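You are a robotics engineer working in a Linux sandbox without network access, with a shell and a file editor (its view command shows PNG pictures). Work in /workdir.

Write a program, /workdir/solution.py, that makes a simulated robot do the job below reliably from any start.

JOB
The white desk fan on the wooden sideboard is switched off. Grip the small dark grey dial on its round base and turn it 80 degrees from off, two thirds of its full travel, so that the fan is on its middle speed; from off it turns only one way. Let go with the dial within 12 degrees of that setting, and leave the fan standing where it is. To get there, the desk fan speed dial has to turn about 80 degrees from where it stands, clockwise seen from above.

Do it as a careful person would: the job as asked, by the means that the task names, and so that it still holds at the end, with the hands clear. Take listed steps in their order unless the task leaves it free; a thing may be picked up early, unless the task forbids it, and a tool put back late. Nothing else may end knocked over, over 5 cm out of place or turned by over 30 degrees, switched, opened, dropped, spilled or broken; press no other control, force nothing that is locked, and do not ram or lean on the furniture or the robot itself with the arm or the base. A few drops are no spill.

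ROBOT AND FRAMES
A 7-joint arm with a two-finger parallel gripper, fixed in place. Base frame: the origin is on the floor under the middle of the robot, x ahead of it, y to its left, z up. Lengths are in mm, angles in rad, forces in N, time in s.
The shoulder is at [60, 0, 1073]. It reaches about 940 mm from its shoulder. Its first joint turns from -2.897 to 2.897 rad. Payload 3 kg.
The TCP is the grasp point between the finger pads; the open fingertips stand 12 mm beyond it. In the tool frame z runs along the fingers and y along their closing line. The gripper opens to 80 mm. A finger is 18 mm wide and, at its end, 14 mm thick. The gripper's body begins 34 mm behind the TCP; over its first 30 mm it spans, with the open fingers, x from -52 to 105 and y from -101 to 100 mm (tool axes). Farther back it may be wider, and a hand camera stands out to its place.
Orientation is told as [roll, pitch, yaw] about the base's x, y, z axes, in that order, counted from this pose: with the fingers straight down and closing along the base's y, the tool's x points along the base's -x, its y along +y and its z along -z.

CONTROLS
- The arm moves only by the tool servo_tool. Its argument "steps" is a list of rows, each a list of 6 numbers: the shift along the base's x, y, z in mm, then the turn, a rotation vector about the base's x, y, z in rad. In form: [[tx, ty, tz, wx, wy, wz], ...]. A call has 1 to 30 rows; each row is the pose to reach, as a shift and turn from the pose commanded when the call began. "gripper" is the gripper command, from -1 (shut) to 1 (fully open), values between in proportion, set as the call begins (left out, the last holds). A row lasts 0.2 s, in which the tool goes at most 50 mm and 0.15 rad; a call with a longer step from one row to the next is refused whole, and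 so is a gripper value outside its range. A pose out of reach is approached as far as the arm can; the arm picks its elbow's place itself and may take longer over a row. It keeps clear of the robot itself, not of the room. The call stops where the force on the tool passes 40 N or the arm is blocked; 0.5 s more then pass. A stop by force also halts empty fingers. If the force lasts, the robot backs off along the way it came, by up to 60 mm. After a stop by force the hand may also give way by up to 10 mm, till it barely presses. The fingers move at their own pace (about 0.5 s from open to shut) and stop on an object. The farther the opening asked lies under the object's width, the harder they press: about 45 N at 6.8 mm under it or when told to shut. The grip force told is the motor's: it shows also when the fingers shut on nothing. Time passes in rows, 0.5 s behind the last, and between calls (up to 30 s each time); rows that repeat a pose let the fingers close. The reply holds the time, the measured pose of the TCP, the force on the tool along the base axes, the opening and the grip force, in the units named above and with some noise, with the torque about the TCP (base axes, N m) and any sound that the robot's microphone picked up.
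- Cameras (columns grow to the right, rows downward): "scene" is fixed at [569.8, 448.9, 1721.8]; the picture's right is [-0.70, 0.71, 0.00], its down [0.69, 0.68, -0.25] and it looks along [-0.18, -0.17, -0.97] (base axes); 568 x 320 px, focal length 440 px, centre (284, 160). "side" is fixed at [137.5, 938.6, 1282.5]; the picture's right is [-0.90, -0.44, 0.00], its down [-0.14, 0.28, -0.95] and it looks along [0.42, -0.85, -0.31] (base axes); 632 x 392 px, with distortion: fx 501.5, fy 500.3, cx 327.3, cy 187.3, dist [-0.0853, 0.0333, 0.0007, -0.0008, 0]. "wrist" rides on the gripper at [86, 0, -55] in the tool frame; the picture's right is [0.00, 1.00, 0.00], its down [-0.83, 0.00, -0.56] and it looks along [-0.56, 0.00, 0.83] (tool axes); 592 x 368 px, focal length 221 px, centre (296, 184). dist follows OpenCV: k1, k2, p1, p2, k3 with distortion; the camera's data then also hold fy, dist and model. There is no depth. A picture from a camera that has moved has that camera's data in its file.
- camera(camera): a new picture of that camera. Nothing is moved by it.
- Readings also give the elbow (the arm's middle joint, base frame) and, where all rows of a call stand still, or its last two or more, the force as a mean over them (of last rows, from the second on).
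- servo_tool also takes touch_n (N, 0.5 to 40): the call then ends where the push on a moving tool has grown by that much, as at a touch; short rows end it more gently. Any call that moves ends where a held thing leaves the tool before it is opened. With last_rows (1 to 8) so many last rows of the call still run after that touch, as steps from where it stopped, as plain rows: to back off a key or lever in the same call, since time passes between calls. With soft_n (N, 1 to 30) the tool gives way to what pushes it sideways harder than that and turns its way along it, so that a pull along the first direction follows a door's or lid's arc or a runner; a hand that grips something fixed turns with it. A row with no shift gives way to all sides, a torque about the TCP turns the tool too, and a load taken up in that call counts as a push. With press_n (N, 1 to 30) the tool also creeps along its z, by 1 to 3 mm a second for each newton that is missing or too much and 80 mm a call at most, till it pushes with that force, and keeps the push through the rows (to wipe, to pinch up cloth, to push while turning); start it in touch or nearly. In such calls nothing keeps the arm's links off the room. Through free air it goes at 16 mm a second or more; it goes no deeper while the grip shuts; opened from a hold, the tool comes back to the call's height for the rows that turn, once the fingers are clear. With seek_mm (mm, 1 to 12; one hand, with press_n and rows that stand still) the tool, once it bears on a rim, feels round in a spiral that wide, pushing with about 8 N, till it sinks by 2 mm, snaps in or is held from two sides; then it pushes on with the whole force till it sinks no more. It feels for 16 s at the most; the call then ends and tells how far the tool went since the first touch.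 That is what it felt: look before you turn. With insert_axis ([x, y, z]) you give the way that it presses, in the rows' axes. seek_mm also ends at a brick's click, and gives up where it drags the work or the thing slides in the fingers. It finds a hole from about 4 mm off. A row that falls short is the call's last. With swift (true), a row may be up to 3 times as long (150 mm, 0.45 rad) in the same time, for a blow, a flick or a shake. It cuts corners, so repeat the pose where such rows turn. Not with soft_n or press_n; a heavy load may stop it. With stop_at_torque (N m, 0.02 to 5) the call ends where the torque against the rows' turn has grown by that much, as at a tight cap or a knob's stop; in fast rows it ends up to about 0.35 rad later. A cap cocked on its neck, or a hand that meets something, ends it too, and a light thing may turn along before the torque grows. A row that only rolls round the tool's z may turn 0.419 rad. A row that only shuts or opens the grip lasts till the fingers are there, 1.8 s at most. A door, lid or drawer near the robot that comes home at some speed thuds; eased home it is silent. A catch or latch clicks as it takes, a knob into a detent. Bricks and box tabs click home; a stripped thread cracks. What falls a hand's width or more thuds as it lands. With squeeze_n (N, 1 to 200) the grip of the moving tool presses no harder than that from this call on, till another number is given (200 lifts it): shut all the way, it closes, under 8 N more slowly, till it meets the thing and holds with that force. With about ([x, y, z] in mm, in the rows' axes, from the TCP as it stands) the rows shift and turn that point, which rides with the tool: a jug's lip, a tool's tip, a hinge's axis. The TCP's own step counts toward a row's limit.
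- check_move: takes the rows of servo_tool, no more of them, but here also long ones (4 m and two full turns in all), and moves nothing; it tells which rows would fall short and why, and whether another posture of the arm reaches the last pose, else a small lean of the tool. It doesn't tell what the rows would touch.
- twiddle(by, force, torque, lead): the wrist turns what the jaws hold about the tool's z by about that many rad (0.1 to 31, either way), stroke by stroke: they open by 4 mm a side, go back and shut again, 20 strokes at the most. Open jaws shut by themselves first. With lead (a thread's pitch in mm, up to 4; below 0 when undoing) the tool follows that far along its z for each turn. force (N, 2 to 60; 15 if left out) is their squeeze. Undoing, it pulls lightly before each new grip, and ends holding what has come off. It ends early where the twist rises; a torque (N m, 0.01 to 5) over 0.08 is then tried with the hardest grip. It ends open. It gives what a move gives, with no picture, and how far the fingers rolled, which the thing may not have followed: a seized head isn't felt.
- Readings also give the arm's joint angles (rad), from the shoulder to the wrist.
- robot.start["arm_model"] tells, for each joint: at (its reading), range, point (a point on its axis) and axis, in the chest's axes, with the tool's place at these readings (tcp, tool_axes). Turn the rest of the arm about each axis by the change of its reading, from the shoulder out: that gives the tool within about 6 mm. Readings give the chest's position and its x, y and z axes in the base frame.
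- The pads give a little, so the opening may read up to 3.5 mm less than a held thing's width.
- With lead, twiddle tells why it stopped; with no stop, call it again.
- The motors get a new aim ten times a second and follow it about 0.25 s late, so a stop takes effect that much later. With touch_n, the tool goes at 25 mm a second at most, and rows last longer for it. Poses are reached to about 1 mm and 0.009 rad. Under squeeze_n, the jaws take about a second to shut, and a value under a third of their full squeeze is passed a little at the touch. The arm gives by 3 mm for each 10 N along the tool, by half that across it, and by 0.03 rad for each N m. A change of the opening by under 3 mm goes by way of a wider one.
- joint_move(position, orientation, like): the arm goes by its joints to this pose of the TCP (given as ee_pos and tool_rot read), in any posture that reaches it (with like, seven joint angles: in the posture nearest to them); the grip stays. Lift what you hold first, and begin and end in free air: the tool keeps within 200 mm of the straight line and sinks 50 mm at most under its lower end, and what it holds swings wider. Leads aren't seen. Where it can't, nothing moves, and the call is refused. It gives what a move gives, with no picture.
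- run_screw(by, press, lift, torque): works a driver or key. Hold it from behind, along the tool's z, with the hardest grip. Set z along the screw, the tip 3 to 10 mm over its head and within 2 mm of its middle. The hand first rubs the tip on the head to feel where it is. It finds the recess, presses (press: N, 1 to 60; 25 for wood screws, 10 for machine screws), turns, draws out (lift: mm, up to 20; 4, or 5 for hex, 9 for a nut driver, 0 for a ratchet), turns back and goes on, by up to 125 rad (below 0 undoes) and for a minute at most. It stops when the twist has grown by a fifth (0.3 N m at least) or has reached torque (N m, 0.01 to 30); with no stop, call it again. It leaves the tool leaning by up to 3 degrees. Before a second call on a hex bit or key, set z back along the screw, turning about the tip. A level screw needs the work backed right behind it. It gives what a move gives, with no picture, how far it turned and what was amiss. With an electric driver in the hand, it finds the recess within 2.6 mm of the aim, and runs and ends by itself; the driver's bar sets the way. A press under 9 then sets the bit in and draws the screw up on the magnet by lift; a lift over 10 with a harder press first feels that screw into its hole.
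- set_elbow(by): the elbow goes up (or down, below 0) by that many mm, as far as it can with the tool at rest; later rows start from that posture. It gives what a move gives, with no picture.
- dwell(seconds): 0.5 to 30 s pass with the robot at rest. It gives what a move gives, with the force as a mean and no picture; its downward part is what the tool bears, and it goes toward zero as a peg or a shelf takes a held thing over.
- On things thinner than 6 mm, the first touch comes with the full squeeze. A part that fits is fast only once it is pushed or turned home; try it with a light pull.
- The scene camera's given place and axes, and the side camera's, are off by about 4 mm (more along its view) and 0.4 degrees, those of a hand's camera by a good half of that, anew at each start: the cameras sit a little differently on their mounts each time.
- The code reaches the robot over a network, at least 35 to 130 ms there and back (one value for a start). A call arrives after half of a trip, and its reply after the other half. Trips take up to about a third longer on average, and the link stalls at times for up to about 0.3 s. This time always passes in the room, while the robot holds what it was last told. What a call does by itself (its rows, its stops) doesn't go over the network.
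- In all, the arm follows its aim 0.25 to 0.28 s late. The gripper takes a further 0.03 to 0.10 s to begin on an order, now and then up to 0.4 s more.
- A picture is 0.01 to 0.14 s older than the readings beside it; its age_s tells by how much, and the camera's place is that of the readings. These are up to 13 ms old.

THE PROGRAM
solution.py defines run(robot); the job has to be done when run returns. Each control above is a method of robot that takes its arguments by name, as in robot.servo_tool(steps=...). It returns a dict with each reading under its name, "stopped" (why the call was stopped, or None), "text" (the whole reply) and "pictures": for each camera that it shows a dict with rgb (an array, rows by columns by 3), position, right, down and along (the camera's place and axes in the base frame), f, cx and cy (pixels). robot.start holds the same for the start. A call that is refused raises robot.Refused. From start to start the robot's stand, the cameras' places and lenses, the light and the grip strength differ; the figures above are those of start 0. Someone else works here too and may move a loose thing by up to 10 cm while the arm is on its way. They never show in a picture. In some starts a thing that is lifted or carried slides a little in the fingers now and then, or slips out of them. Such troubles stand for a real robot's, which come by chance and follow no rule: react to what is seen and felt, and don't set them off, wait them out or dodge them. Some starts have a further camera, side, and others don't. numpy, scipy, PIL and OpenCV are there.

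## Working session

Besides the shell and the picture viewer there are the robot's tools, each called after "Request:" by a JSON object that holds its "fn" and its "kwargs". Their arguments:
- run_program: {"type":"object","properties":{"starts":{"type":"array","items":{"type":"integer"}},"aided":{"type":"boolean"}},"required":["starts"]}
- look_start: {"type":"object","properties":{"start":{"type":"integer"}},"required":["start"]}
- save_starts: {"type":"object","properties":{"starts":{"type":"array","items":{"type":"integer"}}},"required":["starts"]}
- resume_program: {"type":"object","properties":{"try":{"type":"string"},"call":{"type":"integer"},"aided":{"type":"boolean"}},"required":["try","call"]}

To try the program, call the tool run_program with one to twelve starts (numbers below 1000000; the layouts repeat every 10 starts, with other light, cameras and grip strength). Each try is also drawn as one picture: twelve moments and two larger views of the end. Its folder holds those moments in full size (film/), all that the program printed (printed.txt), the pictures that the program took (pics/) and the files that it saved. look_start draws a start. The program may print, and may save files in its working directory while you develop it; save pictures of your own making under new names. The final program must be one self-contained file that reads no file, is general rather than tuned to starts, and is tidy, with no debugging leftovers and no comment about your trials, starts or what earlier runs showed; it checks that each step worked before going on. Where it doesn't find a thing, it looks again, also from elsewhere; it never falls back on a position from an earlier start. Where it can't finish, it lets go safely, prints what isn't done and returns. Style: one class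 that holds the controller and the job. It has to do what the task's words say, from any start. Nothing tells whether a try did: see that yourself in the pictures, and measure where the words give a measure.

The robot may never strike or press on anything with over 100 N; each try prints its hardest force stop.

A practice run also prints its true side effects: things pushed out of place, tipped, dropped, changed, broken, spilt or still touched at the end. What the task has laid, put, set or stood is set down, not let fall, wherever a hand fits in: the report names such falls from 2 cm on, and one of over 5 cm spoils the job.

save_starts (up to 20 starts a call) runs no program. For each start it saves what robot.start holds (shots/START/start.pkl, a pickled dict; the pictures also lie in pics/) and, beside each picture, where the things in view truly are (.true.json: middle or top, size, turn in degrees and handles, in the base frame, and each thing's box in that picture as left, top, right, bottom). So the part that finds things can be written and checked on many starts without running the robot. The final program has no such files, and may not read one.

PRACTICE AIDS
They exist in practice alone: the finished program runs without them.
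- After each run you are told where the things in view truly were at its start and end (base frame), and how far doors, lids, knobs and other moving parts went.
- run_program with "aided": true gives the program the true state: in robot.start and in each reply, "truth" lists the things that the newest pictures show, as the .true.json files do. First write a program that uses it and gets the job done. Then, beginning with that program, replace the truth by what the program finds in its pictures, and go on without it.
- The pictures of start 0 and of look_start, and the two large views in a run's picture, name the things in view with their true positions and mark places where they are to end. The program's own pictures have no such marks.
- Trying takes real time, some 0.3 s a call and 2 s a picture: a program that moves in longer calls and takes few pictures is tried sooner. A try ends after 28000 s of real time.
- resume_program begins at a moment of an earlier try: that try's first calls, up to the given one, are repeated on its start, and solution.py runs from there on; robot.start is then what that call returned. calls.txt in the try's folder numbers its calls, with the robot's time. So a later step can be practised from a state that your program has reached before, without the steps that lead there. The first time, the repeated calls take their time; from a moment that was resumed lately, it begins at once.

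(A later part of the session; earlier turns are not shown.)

Request:
{"fn": "run_program", "kwargs": {"starts": [60,7161,31462,963,500064,1265,88866,467,19968,769,642073,27185], "aided": false}}

```text
start 60: the program ran to its end; ended at 68 s after 32 calls; force stops 0; side effects: none; picture: runs/014_start60/film.png
truly, at the start (base frame, mm): desk fan speed dial middle [563.0, 420.0, 867.0], turned to 0.0 degrees (shut 0.0, open 120.0); desk fan vanes middle [591.0, 420.0, 1085.0], turned to 0.0 degrees (shut 0.0, open 180.0); wicker basket middle [668.0, 0.0, 885.0], turned -86.0 degrees
truly, at the end (base frame, mm): desk fan speed dial middle [563.0, 420.0, 867.0], turned to 80.0 degrees (shut 0.0, open 120.0); desk fan vanes middle [591.0, 420.0, 1085.0], turned to 36534.5 degrees (shut 0.0, open 180.0); desk fan middle [633.0, 420.0, 1019.0], turned -90.0 degrees
truly, parts that move: desk fan speed dial turns from 0 (shut) to 120 (open) degrees: 0 at the start, 0 to 80 on the way, 80 at the end; desk fan vanes turns from 0 (shut) to 180 (open) degrees: 0 at the start, 0 to 36534.5 on the way, 36534.5 at the end; left sideboard door turns from 0 (shut) to 108 (open) degrees: 0 at the start, 0 to 0 on the way, 0 at the end
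Done: the dial stands about 81 degrees from off and the hand is clear.

start 7161: the program ran to its end; ended at 67 s after 32 calls; force stops 0; side effects: none; picture: runs/014_start7161/film.png
truly, at the start (base frame, mm): desk fan speed dial middle [513.0, 370.0, 867.0], turned to 0.0 degrees (shut 0.0, open 120.0); desk fan vanes middle [541.0, 370.0, 1085.0], turned to 0.0 degrees (shut 0.0, open 180.0); wicker basket middle [618.0, -50.0, 885.0], turned -86.0 degrees; desk fan middle [583.0, 370.0, 1019.0], turned -90.0 degrees; desk fan plug middle [838.0, 210.0, 960.0], turned -90.0 degrees
truly, at the end (base frame, mm): desk fan speed dial middle [512.0, 371.0, 867.0], turned to 79.1 degrees (shut 0.0, open 120.0); desk fan vanes middle [541.0, 370.0, 1085.0], turned to 35321.2 degrees (shut 0.0, open 180.0); desk fan middle [583.0, 370.0, 1019.0], turned -90.0 degrees
truly, parts that move: desk fan speed dial turns from 0 (shut) to 120 (open) degrees: 0 at the start, 0 to 79.1 on the way, 79.1 at the end; desk fan vanes turns from 0 (shut) to 180 (open) degrees: 0 at the start, 0 to 35321.2 on the way, 35321.2 at the end; left sideboard door turns from 0 (shut) to 108 (open) degrees: 0 at the start, 0 to 0 on the way, 0 at the end
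Done: the dial stands about 80 degrees from off and the hand is clear.

start 31462: the program ran to its end; ended at 67 s after 32 calls; force stops 0; side effects: none; picture: runs/014_start31462/film.png
truly, at the start (base frame, mm): desk fan speed dial middle [513.0, 320.0, 867.0], turned to 0.0 degrees (shut 0.0, open 120.0); desk fan vanes middle [541.0, 320.0, 1085.0], turned to 0.0 degrees (shut 0.0, open 180.0); desk fan middle [583.0, 320.0, 1019.0], turned -90.0 degrees
truly, at the end (base frame, mm): desk fan speed dial middle [513.0, 320.0, 867.0], turned to 80.0 degrees (shut 0.0, open 120.0); desk fan vanes middle [541.0, 320.0, 1085.0], turned to 42802.3 degrees (shut 0.0, open 180.0); desk fan middle [583.0, 320.0, 1019.0], turned -90.0 degrees
truly, parts that move: desk fan speed dial turns from 0 (shut) to 120 (open) degrees: 0 at the start, 0 to 80 on the way, 80 at the end; desk fan vanes turns from 0 (shut) to 180 (open) degrees: 0 at the start, 0 to 42802.3 on the way, 42802.3 at the end; left sideboard door turns from 0 (shut) to 108 (open) degrees: 0 at the start, 0 to 0 on the way, 0 at the end
Done: the dial stands about 80 degrees from off and the hand is clear.

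start 963: the program ran to its end; ended at 69 s after 32 calls; force stops 0; side effects: none; picture: runs/014_start963/film.png
truly, at the start (base frame, mm): desk fan speed dial middle [563.0, 420.0, 867.0], turned to 0.0 degrees (shut 0.0, open 120.0)
truly, at the end (base frame, mm): desk fan speed dial middle [562.0, 420.0, 867.0], turned to 80.4 degrees (shut 0.0, open 120.0); desk fan vanes middle [591.0, 420.0, 1085.0], turned to 42094.7 degrees (shut 0.0, open 180.0); desk fan middle [632.0, 420.0, 1019.0], turned -90.0 degrees
truly, parts that move: desk fan speed dial turns from 0 (shut) to 120 (open) degrees: 0 at the start, 0 to 80.4 on the way, 80.4 at the end; desk fan vanes turns from 0 (shut) to 180 (open) degrees: 0 at the start, 0 to 42094.7 on the way, 42094.7 at the end; left sideboard door turns from 0 (shut) to 108 (open) degrees: 0 at the start, 0 to 0 on the way, 0 at the end
Done: the dial stands about 78 degrees from off and the hand is clear.

start 500064: the program ran to its end; ended at 71 s after 32 calls; force stops 0; side effects: none; picture: runs/014_start500064/film.png
truly, at the start (base frame, mm): desk fan speed dial middle [513.0, 370.0, 867.0], turned to 0.0 degrees (shut 0.0, open 120.0); desk fan vanes middle [541.0, 370.0, 1085.0], turned to 0.0 degrees (shut 0.0, open 180.0); desk fan middle [583.0, 370.0, 1019.0], turned -90.0 degrees; desk fan plug middle [838.0, 210.0, 960.0], turned -90.0 degrees; wicker basket middle [618.0, -50.0, 885.0], turned -86.0 degrees; desk fan cord middle [778.0, 154.0, 828.0]
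truly, at the end (base frame, mm): desk fan speed dial middle [513.0, 370.0, 867.0], turned to 79.4 degrees (shut 0.0, open 120.0); desk fan vanes middle [541.0, 370.0, 1085.0], turned to 37570.8 degrees (shut 0.0, open 180.0); desk fan middle [583.0, 370.0, 1019.0], turned -90.0 degrees
truly, parts that move: desk fan speed dial turns from 0 (shut) to 120 (open) degrees: 0 at the start, 0 to 79.4 on the way, 79.4 at the end; desk fan vanes turns from 0 (shut) to 180 (open) degrees: 0 at the start, 0 to 37570.8 on the way, 37570.8 at the end; left sideboard door turns from 0 (shut) to 108 (open) degrees: 0 at the start, 0 to 0 on the way, 0 at the end
Done: the dial stands about 77 degrees from off and the hand is clear.

start 1265: the program ran to its end; ended at 65 s after 32 calls; force stops 0; side effects: none; picture: runs/014_start1265/film.png
truly, at the start (base frame, mm): desk fan speed dial middle [513.0, 320.0, 867.0], turned to 0.0 degrees (shut 0.0, open 120.0); desk fan vanes middle [541.0, 320.0, 1085.0], turned to 0.0 degrees (shut 0.0, open 180.0); desk fan middle [583.0, 320.0, 1019.0], turned -90.0 degrees; wicker basket middle [618.0, -100.0, 885.0], turned -86.0 degrees
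truly, at the end (base frame, mm): desk fan speed dial middle [513.0, 320.0, 867.0], turned to 79.5 degrees (shut 0.0, open 120.0); desk fan vanes middle [541.0, 320.0, 1085.0], turned to 35649.8 degrees (shut 0.0, open 180.0); desk fan middle [583.0, 320.0, 1019.0], turned -90.0 degrees
truly, parts that move: desk fan speed dial turns from 0 (shut) to 120 (open) degrees: 0 at the start, 0 to 79.5 on the way, 79.5 at the end; desk fan vanes turns from 0 (shut) to 180 (open) degrees: 0 at the start, 0 to 35649.8 on the way, 35649.8 at the end; left sideboard door turns from 0 (shut) to 108 (open) degrees: 0 at the start, 0 to 0 on the way, 0 at the end
Done: the dial stands about 80 degrees from off and the hand is clear.

start 88866: the program ran to its end; ended at 66 s after 32 calls; force stops 0; side effects: none; picture: runs/014_start88866/film.png
truly, at the start (base frame, mm): desk fan speed dial middle [563.0, 420.0, 867.0], turned to 0.0 degrees (shut 0.0, open 120.0); desk fan vanes middle [591.0, 420.0, 1085.0], turned to 0.0 degrees (shut 0.0, open 180.0); desk fan middle [633.0, 420.0, 1019.0], turned -90.0 degrees
truly, at the end (base frame, mm): desk fan speed dial middle [563.0, 421.0, 867.0], turned to 79.7 degrees (shut 0.0, open 120.0); desk fan vanes middle [591.0, 421.0, 1085.0], turned to 36989.5 degrees (shut 0.0, open 180.0); desk fan middle [633.0, 420.0, 1019.0], turned -90.0 degrees
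truly, parts that move: desk fan speed dial turns from 0 (shut) to 120 (open) degrees: 0 at the start, 0 to 79.7 on the way, 79.7 at the end; desk fan vanes turns from 0 (shut) to 180 (open) degrees: 0 at the start, 0 to 36989.5 on the way, 36989.5 at the end; left sideboard door turns from 0 (shut) to 108 (open) degrees: 0 at the start, 0 to 0 on the way, 0 at the end
Done: the dial stands about 80 degrees from off and the hand is clear.

start 467: the program ran to its end; ended at 67 s after 32 calls; force stops 0; side effects: none; picture: runs/014_start467/film.png
truly, at the start (base frame, mm): desk fan speed dial middle [513.0, 370.0, 867.0], turned to 0.0 degrees (shut 0.0, open 120.0); desk fan vanes middle [541.0, 370.0, 1085.0], turned to 0.0 degrees (shut 0.0, open 180.0); desk fan middle [583.0, 370.0, 1019.0], turned -90.0 degrees
truly, at the end (base frame, mm): desk fan speed dial middle [513.0, 370.0, 867.0], turned to 79.9 degrees (shut 0.0, open 120.0); desk fan vanes middle [541.0, 370.0, 1085.0], turned to 36913.7 degrees (shut 0.0, open 180.0); desk fan middle [583.0, 370.0, 1019.0], turned -90.0 degrees
truly, parts that move: desk fan speed dial turns from 0 (shut) to 120 (open) degrees: 0 at the start, 0 to 79.9 on the way, 79.9 at the end; desk fan vanes turns from 0 (shut) to 180 (open) degrees: 0 at the start, 0 to 36913.7 on the way, 36913.7 at the end
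Done: the dial stands about 79 degrees from off and the hand is clear.

start 19968: the program ran to its end; ended at 70 s after 32 calls; force stops 0; side effects: none; picture: runs/014_start19968/film.png
truly, at the start (base frame, mm): desk fan speed dial middle [513.0, 320.0, 867.0], turned to 0.0 degrees (shut 0.0, open 120.0); wicker basket middle [618.0, -100.0, 885.0], turned -86.0 degrees; desk fan vanes middle [541.0, 320.0, 1085.0], turned to 0.0 degrees (shut 0.0, open 180.0)
truly, at the end (base frame, mm): desk fan speed dial middle [513.0, 320.0, 867.0], turned to 79.1 degrees (shut 0.0, open 120.0); desk fan vanes middle [541.0, 320.0, 1085.0], turned to 39196.6 degrees (shut 0.0, open 180.0); desk fan middle [583.0, 320.0, 1019.0], turned -90.0 degrees
truly, parts that move: desk fan speed dial turns from 0 (shut) to 120 (open) degrees: 0 at the start, 0 to 79.1 on the way, 79.1 at the end; desk fan vanes turns from 0 (shut) to 180 (open) degrees: 0 at the start, 0 to 39196.6 on the way, 39196.6 at the end; left sideboard door turns from 0 (shut) to 108 (open) degrees: 0 at the start, 0 to 0 on the way, 0 at the end
Done: the dial stands about 81 degrees from off and the hand is clear.

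start 769: the program ran to its end; ended at 67 s after 32 calls; force stops 0; side effects: none; picture: runs/014_start769/film.png
truly, at the start (base frame, mm): desk fan speed dial middle [513.0, 370.0, 867.0], turned to 0.0 degrees (shut 0.0, open 120.0); desk fan vanes middle [541.0, 370.0, 1085.0], turned to 0.0 degrees (shut 0.0, open 180.0)
truly, at the end (base frame, mm): desk fan speed dial middle [513.0, 370.0, 867.0], turned to 79.5 degrees (shut 0.0, open 120.0); desk fan vanes middle [541.0, 370.0, 1085.0], turned to 35902.6 degrees (shut 0.0, open 180.0); desk fan middle [583.0, 370.0, 1019.0], turned -90.0 degrees
truly, parts that move: desk fan speed dial turns from 0 (shut) to 120 (open) degrees: 0 at the start, 0 to 79.5 on the way, 79.5 at the end; desk fan vanes turns from 0 (shut) to 180 (open) degrees: 0 at the start, 0 to 35902.6 on the way, 35902.6 at the end; left sideboard door turns from 0 (shut) to 108 (open) degrees: 0 at the start, 0 to 0 on the way, 0 at the end
Done: the dial stands about 80 degrees from off and the hand is clear.

start 642073: the program ran to its end; ended at 67 s after 32 calls; force stops 0; side effects: none; picture: runs/014_start642073/film.png
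truly, at the start (base frame, mm): desk fan speed dial middle [563.0, 420.0, 867.0], turned to 0.0 degrees (shut 0.0, open 120.0); desk fan vanes middle [591.0, 420.0, 1085.0], turned to 0.0 degrees (shut 0.0, open 180.0); desk fan middle [633.0, 420.0, 1019.0], turned -90.0 degrees
truly, at the end (base frame, mm): desk fan speed dial middle [563.0, 420.0, 867.0], turned to 79.7 degrees (shut 0.0, open 120.0); desk fan vanes middle [591.0, 420.0, 1085.0], turned to 35933.1 degrees (shut 0.0, open 180.0); desk fan middle [633.0, 420.0, 1019.0], turned -90.0 degrees
truly, parts that move: desk fan speed dial turns from 0 (shut) to 120 (open) degrees: 0 at the start, 0 to 79.7 on the way, 79.7 at the end; desk fan vanes turns from 0 (shut) to 180 (open) degrees: 0 at the start, 0 to 35933.1 on the way, 35933.1 at the end; left sideboard door turns from 0 (shut) to 108 (open) degrees: 0 at the start, 0 to 0 on the way, 0 at the end
Done: the dial stands about 80 degrees from off and the hand is clear.

start 27185: the program ran to its end; ended at 65 s after 32 calls; force stops 0; side effects: none; picture: runs/014_start27185/film.png
truly, at the start (base frame, mm): desk fan speed dial middle [513.0, 320.0, 867.0], turned to 0.0 degrees (shut 0.0, open 120.0); desk fan vanes middle [541.0, 320.0, 1085.0], turned to 0.0 degrees (shut 0.0, open 180.0); desk fan middle [583.0, 320.0, 1019.0], turned -90.0 degrees
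truly, at the end (base frame, mm): desk fan speed dial middle [513.0, 320.0, 867.0], turned to 79.8 degrees (shut 0.0, open 120.0); desk fan vanes middle [541.0, 320.0, 1085.0], turned to 36433.4 degrees (shut 0.0, open 180.0); desk fan middle [583.0, 320.0, 1019.0], turned -90.0 degrees
truly, parts that move: desk fan speed dial turns from 0 (shut) to 120 (open) degrees: 0 at the start, 0 to 79.8 on the way, 79.8 at the end; desk fan vanes turns from 0 (shut) to 180 (open) degrees: 0 at the start, 0 to 36433.4 on the way, 36433.4 at the end; left sideboard door turns from 0 (shut) to 108 (open) degrees: 0 at the start, 0 to 0 on the way, 0 at the end
Done: the dial stands about 78 degrees from off and the hand is clear.
```

```bash
cd /workdir && python3 - <<'E'
import glob,cv2,numpy as np
fs=sorted(glob.glob('runs/014_*/film.png')); ims=[]
for f in fs:
    im=cv2.imread(f)[600:]; im=cv2.resize(im,None,fx=0.5,fy=0.5,interpolation=cv2.INTER_AREA)
    cv2.putText(im,f.split('/')[1],(5,25),0,0.5,(0,0,255),1); ims.append(im)
cv2.imwrite('pics/ends.png',np.vstack([np.hstack(ims[i:i+3]) for i in range(0,12,3)]))
E
cmp solution.py final_v3.py && echo same
```

```text
same
```

View /workdir/pics/ends.png

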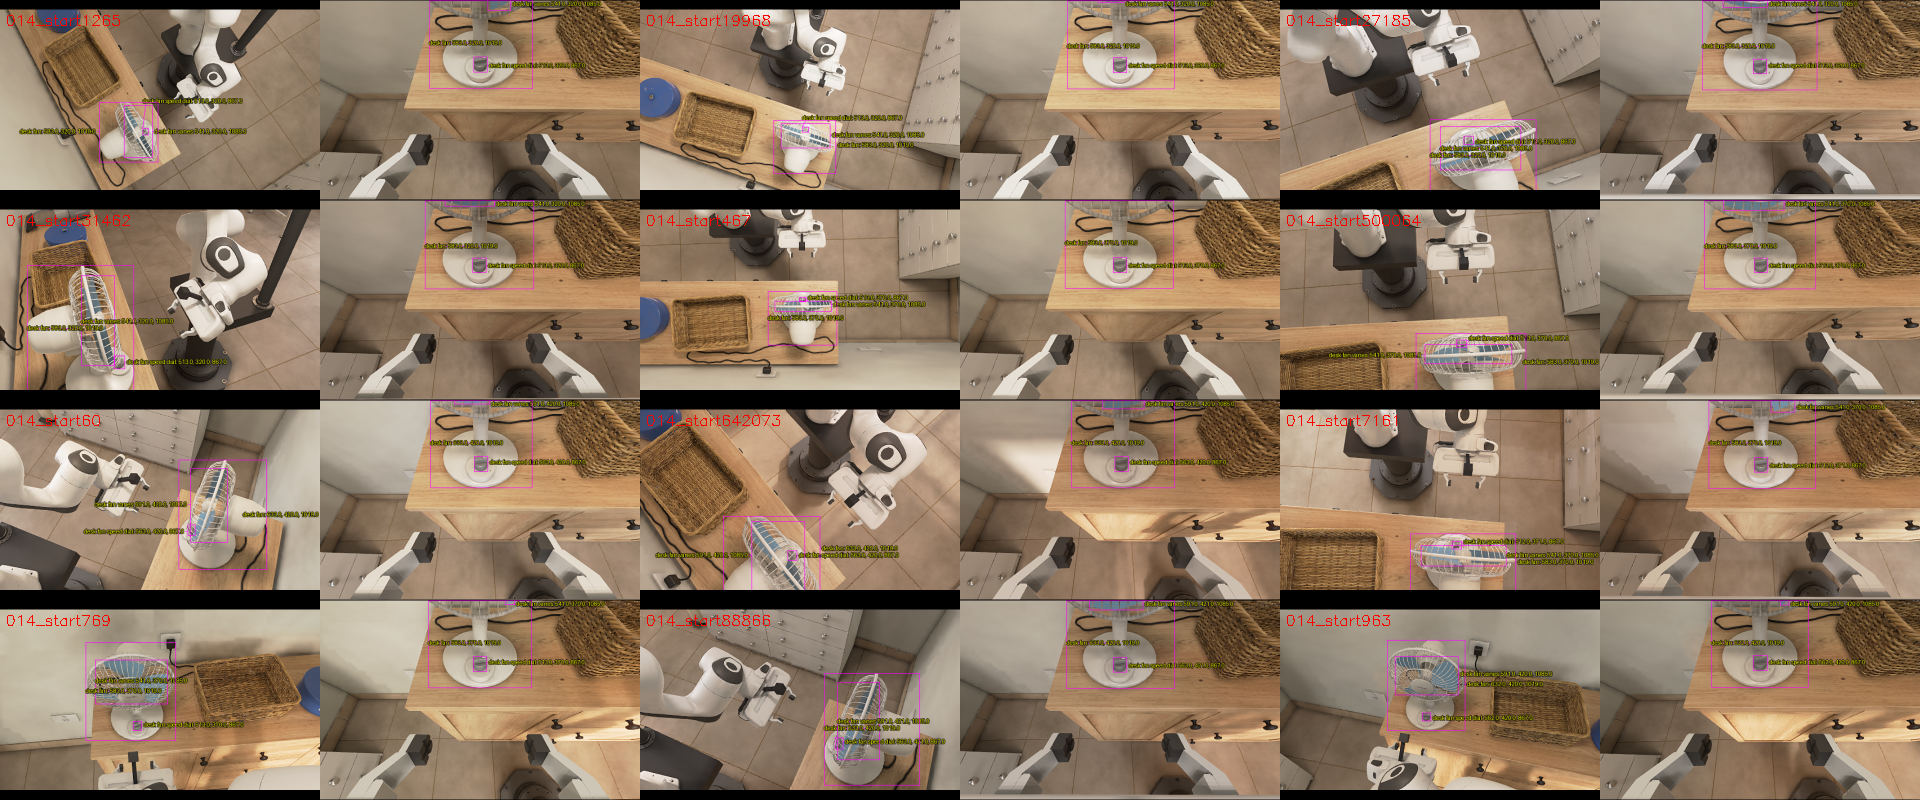

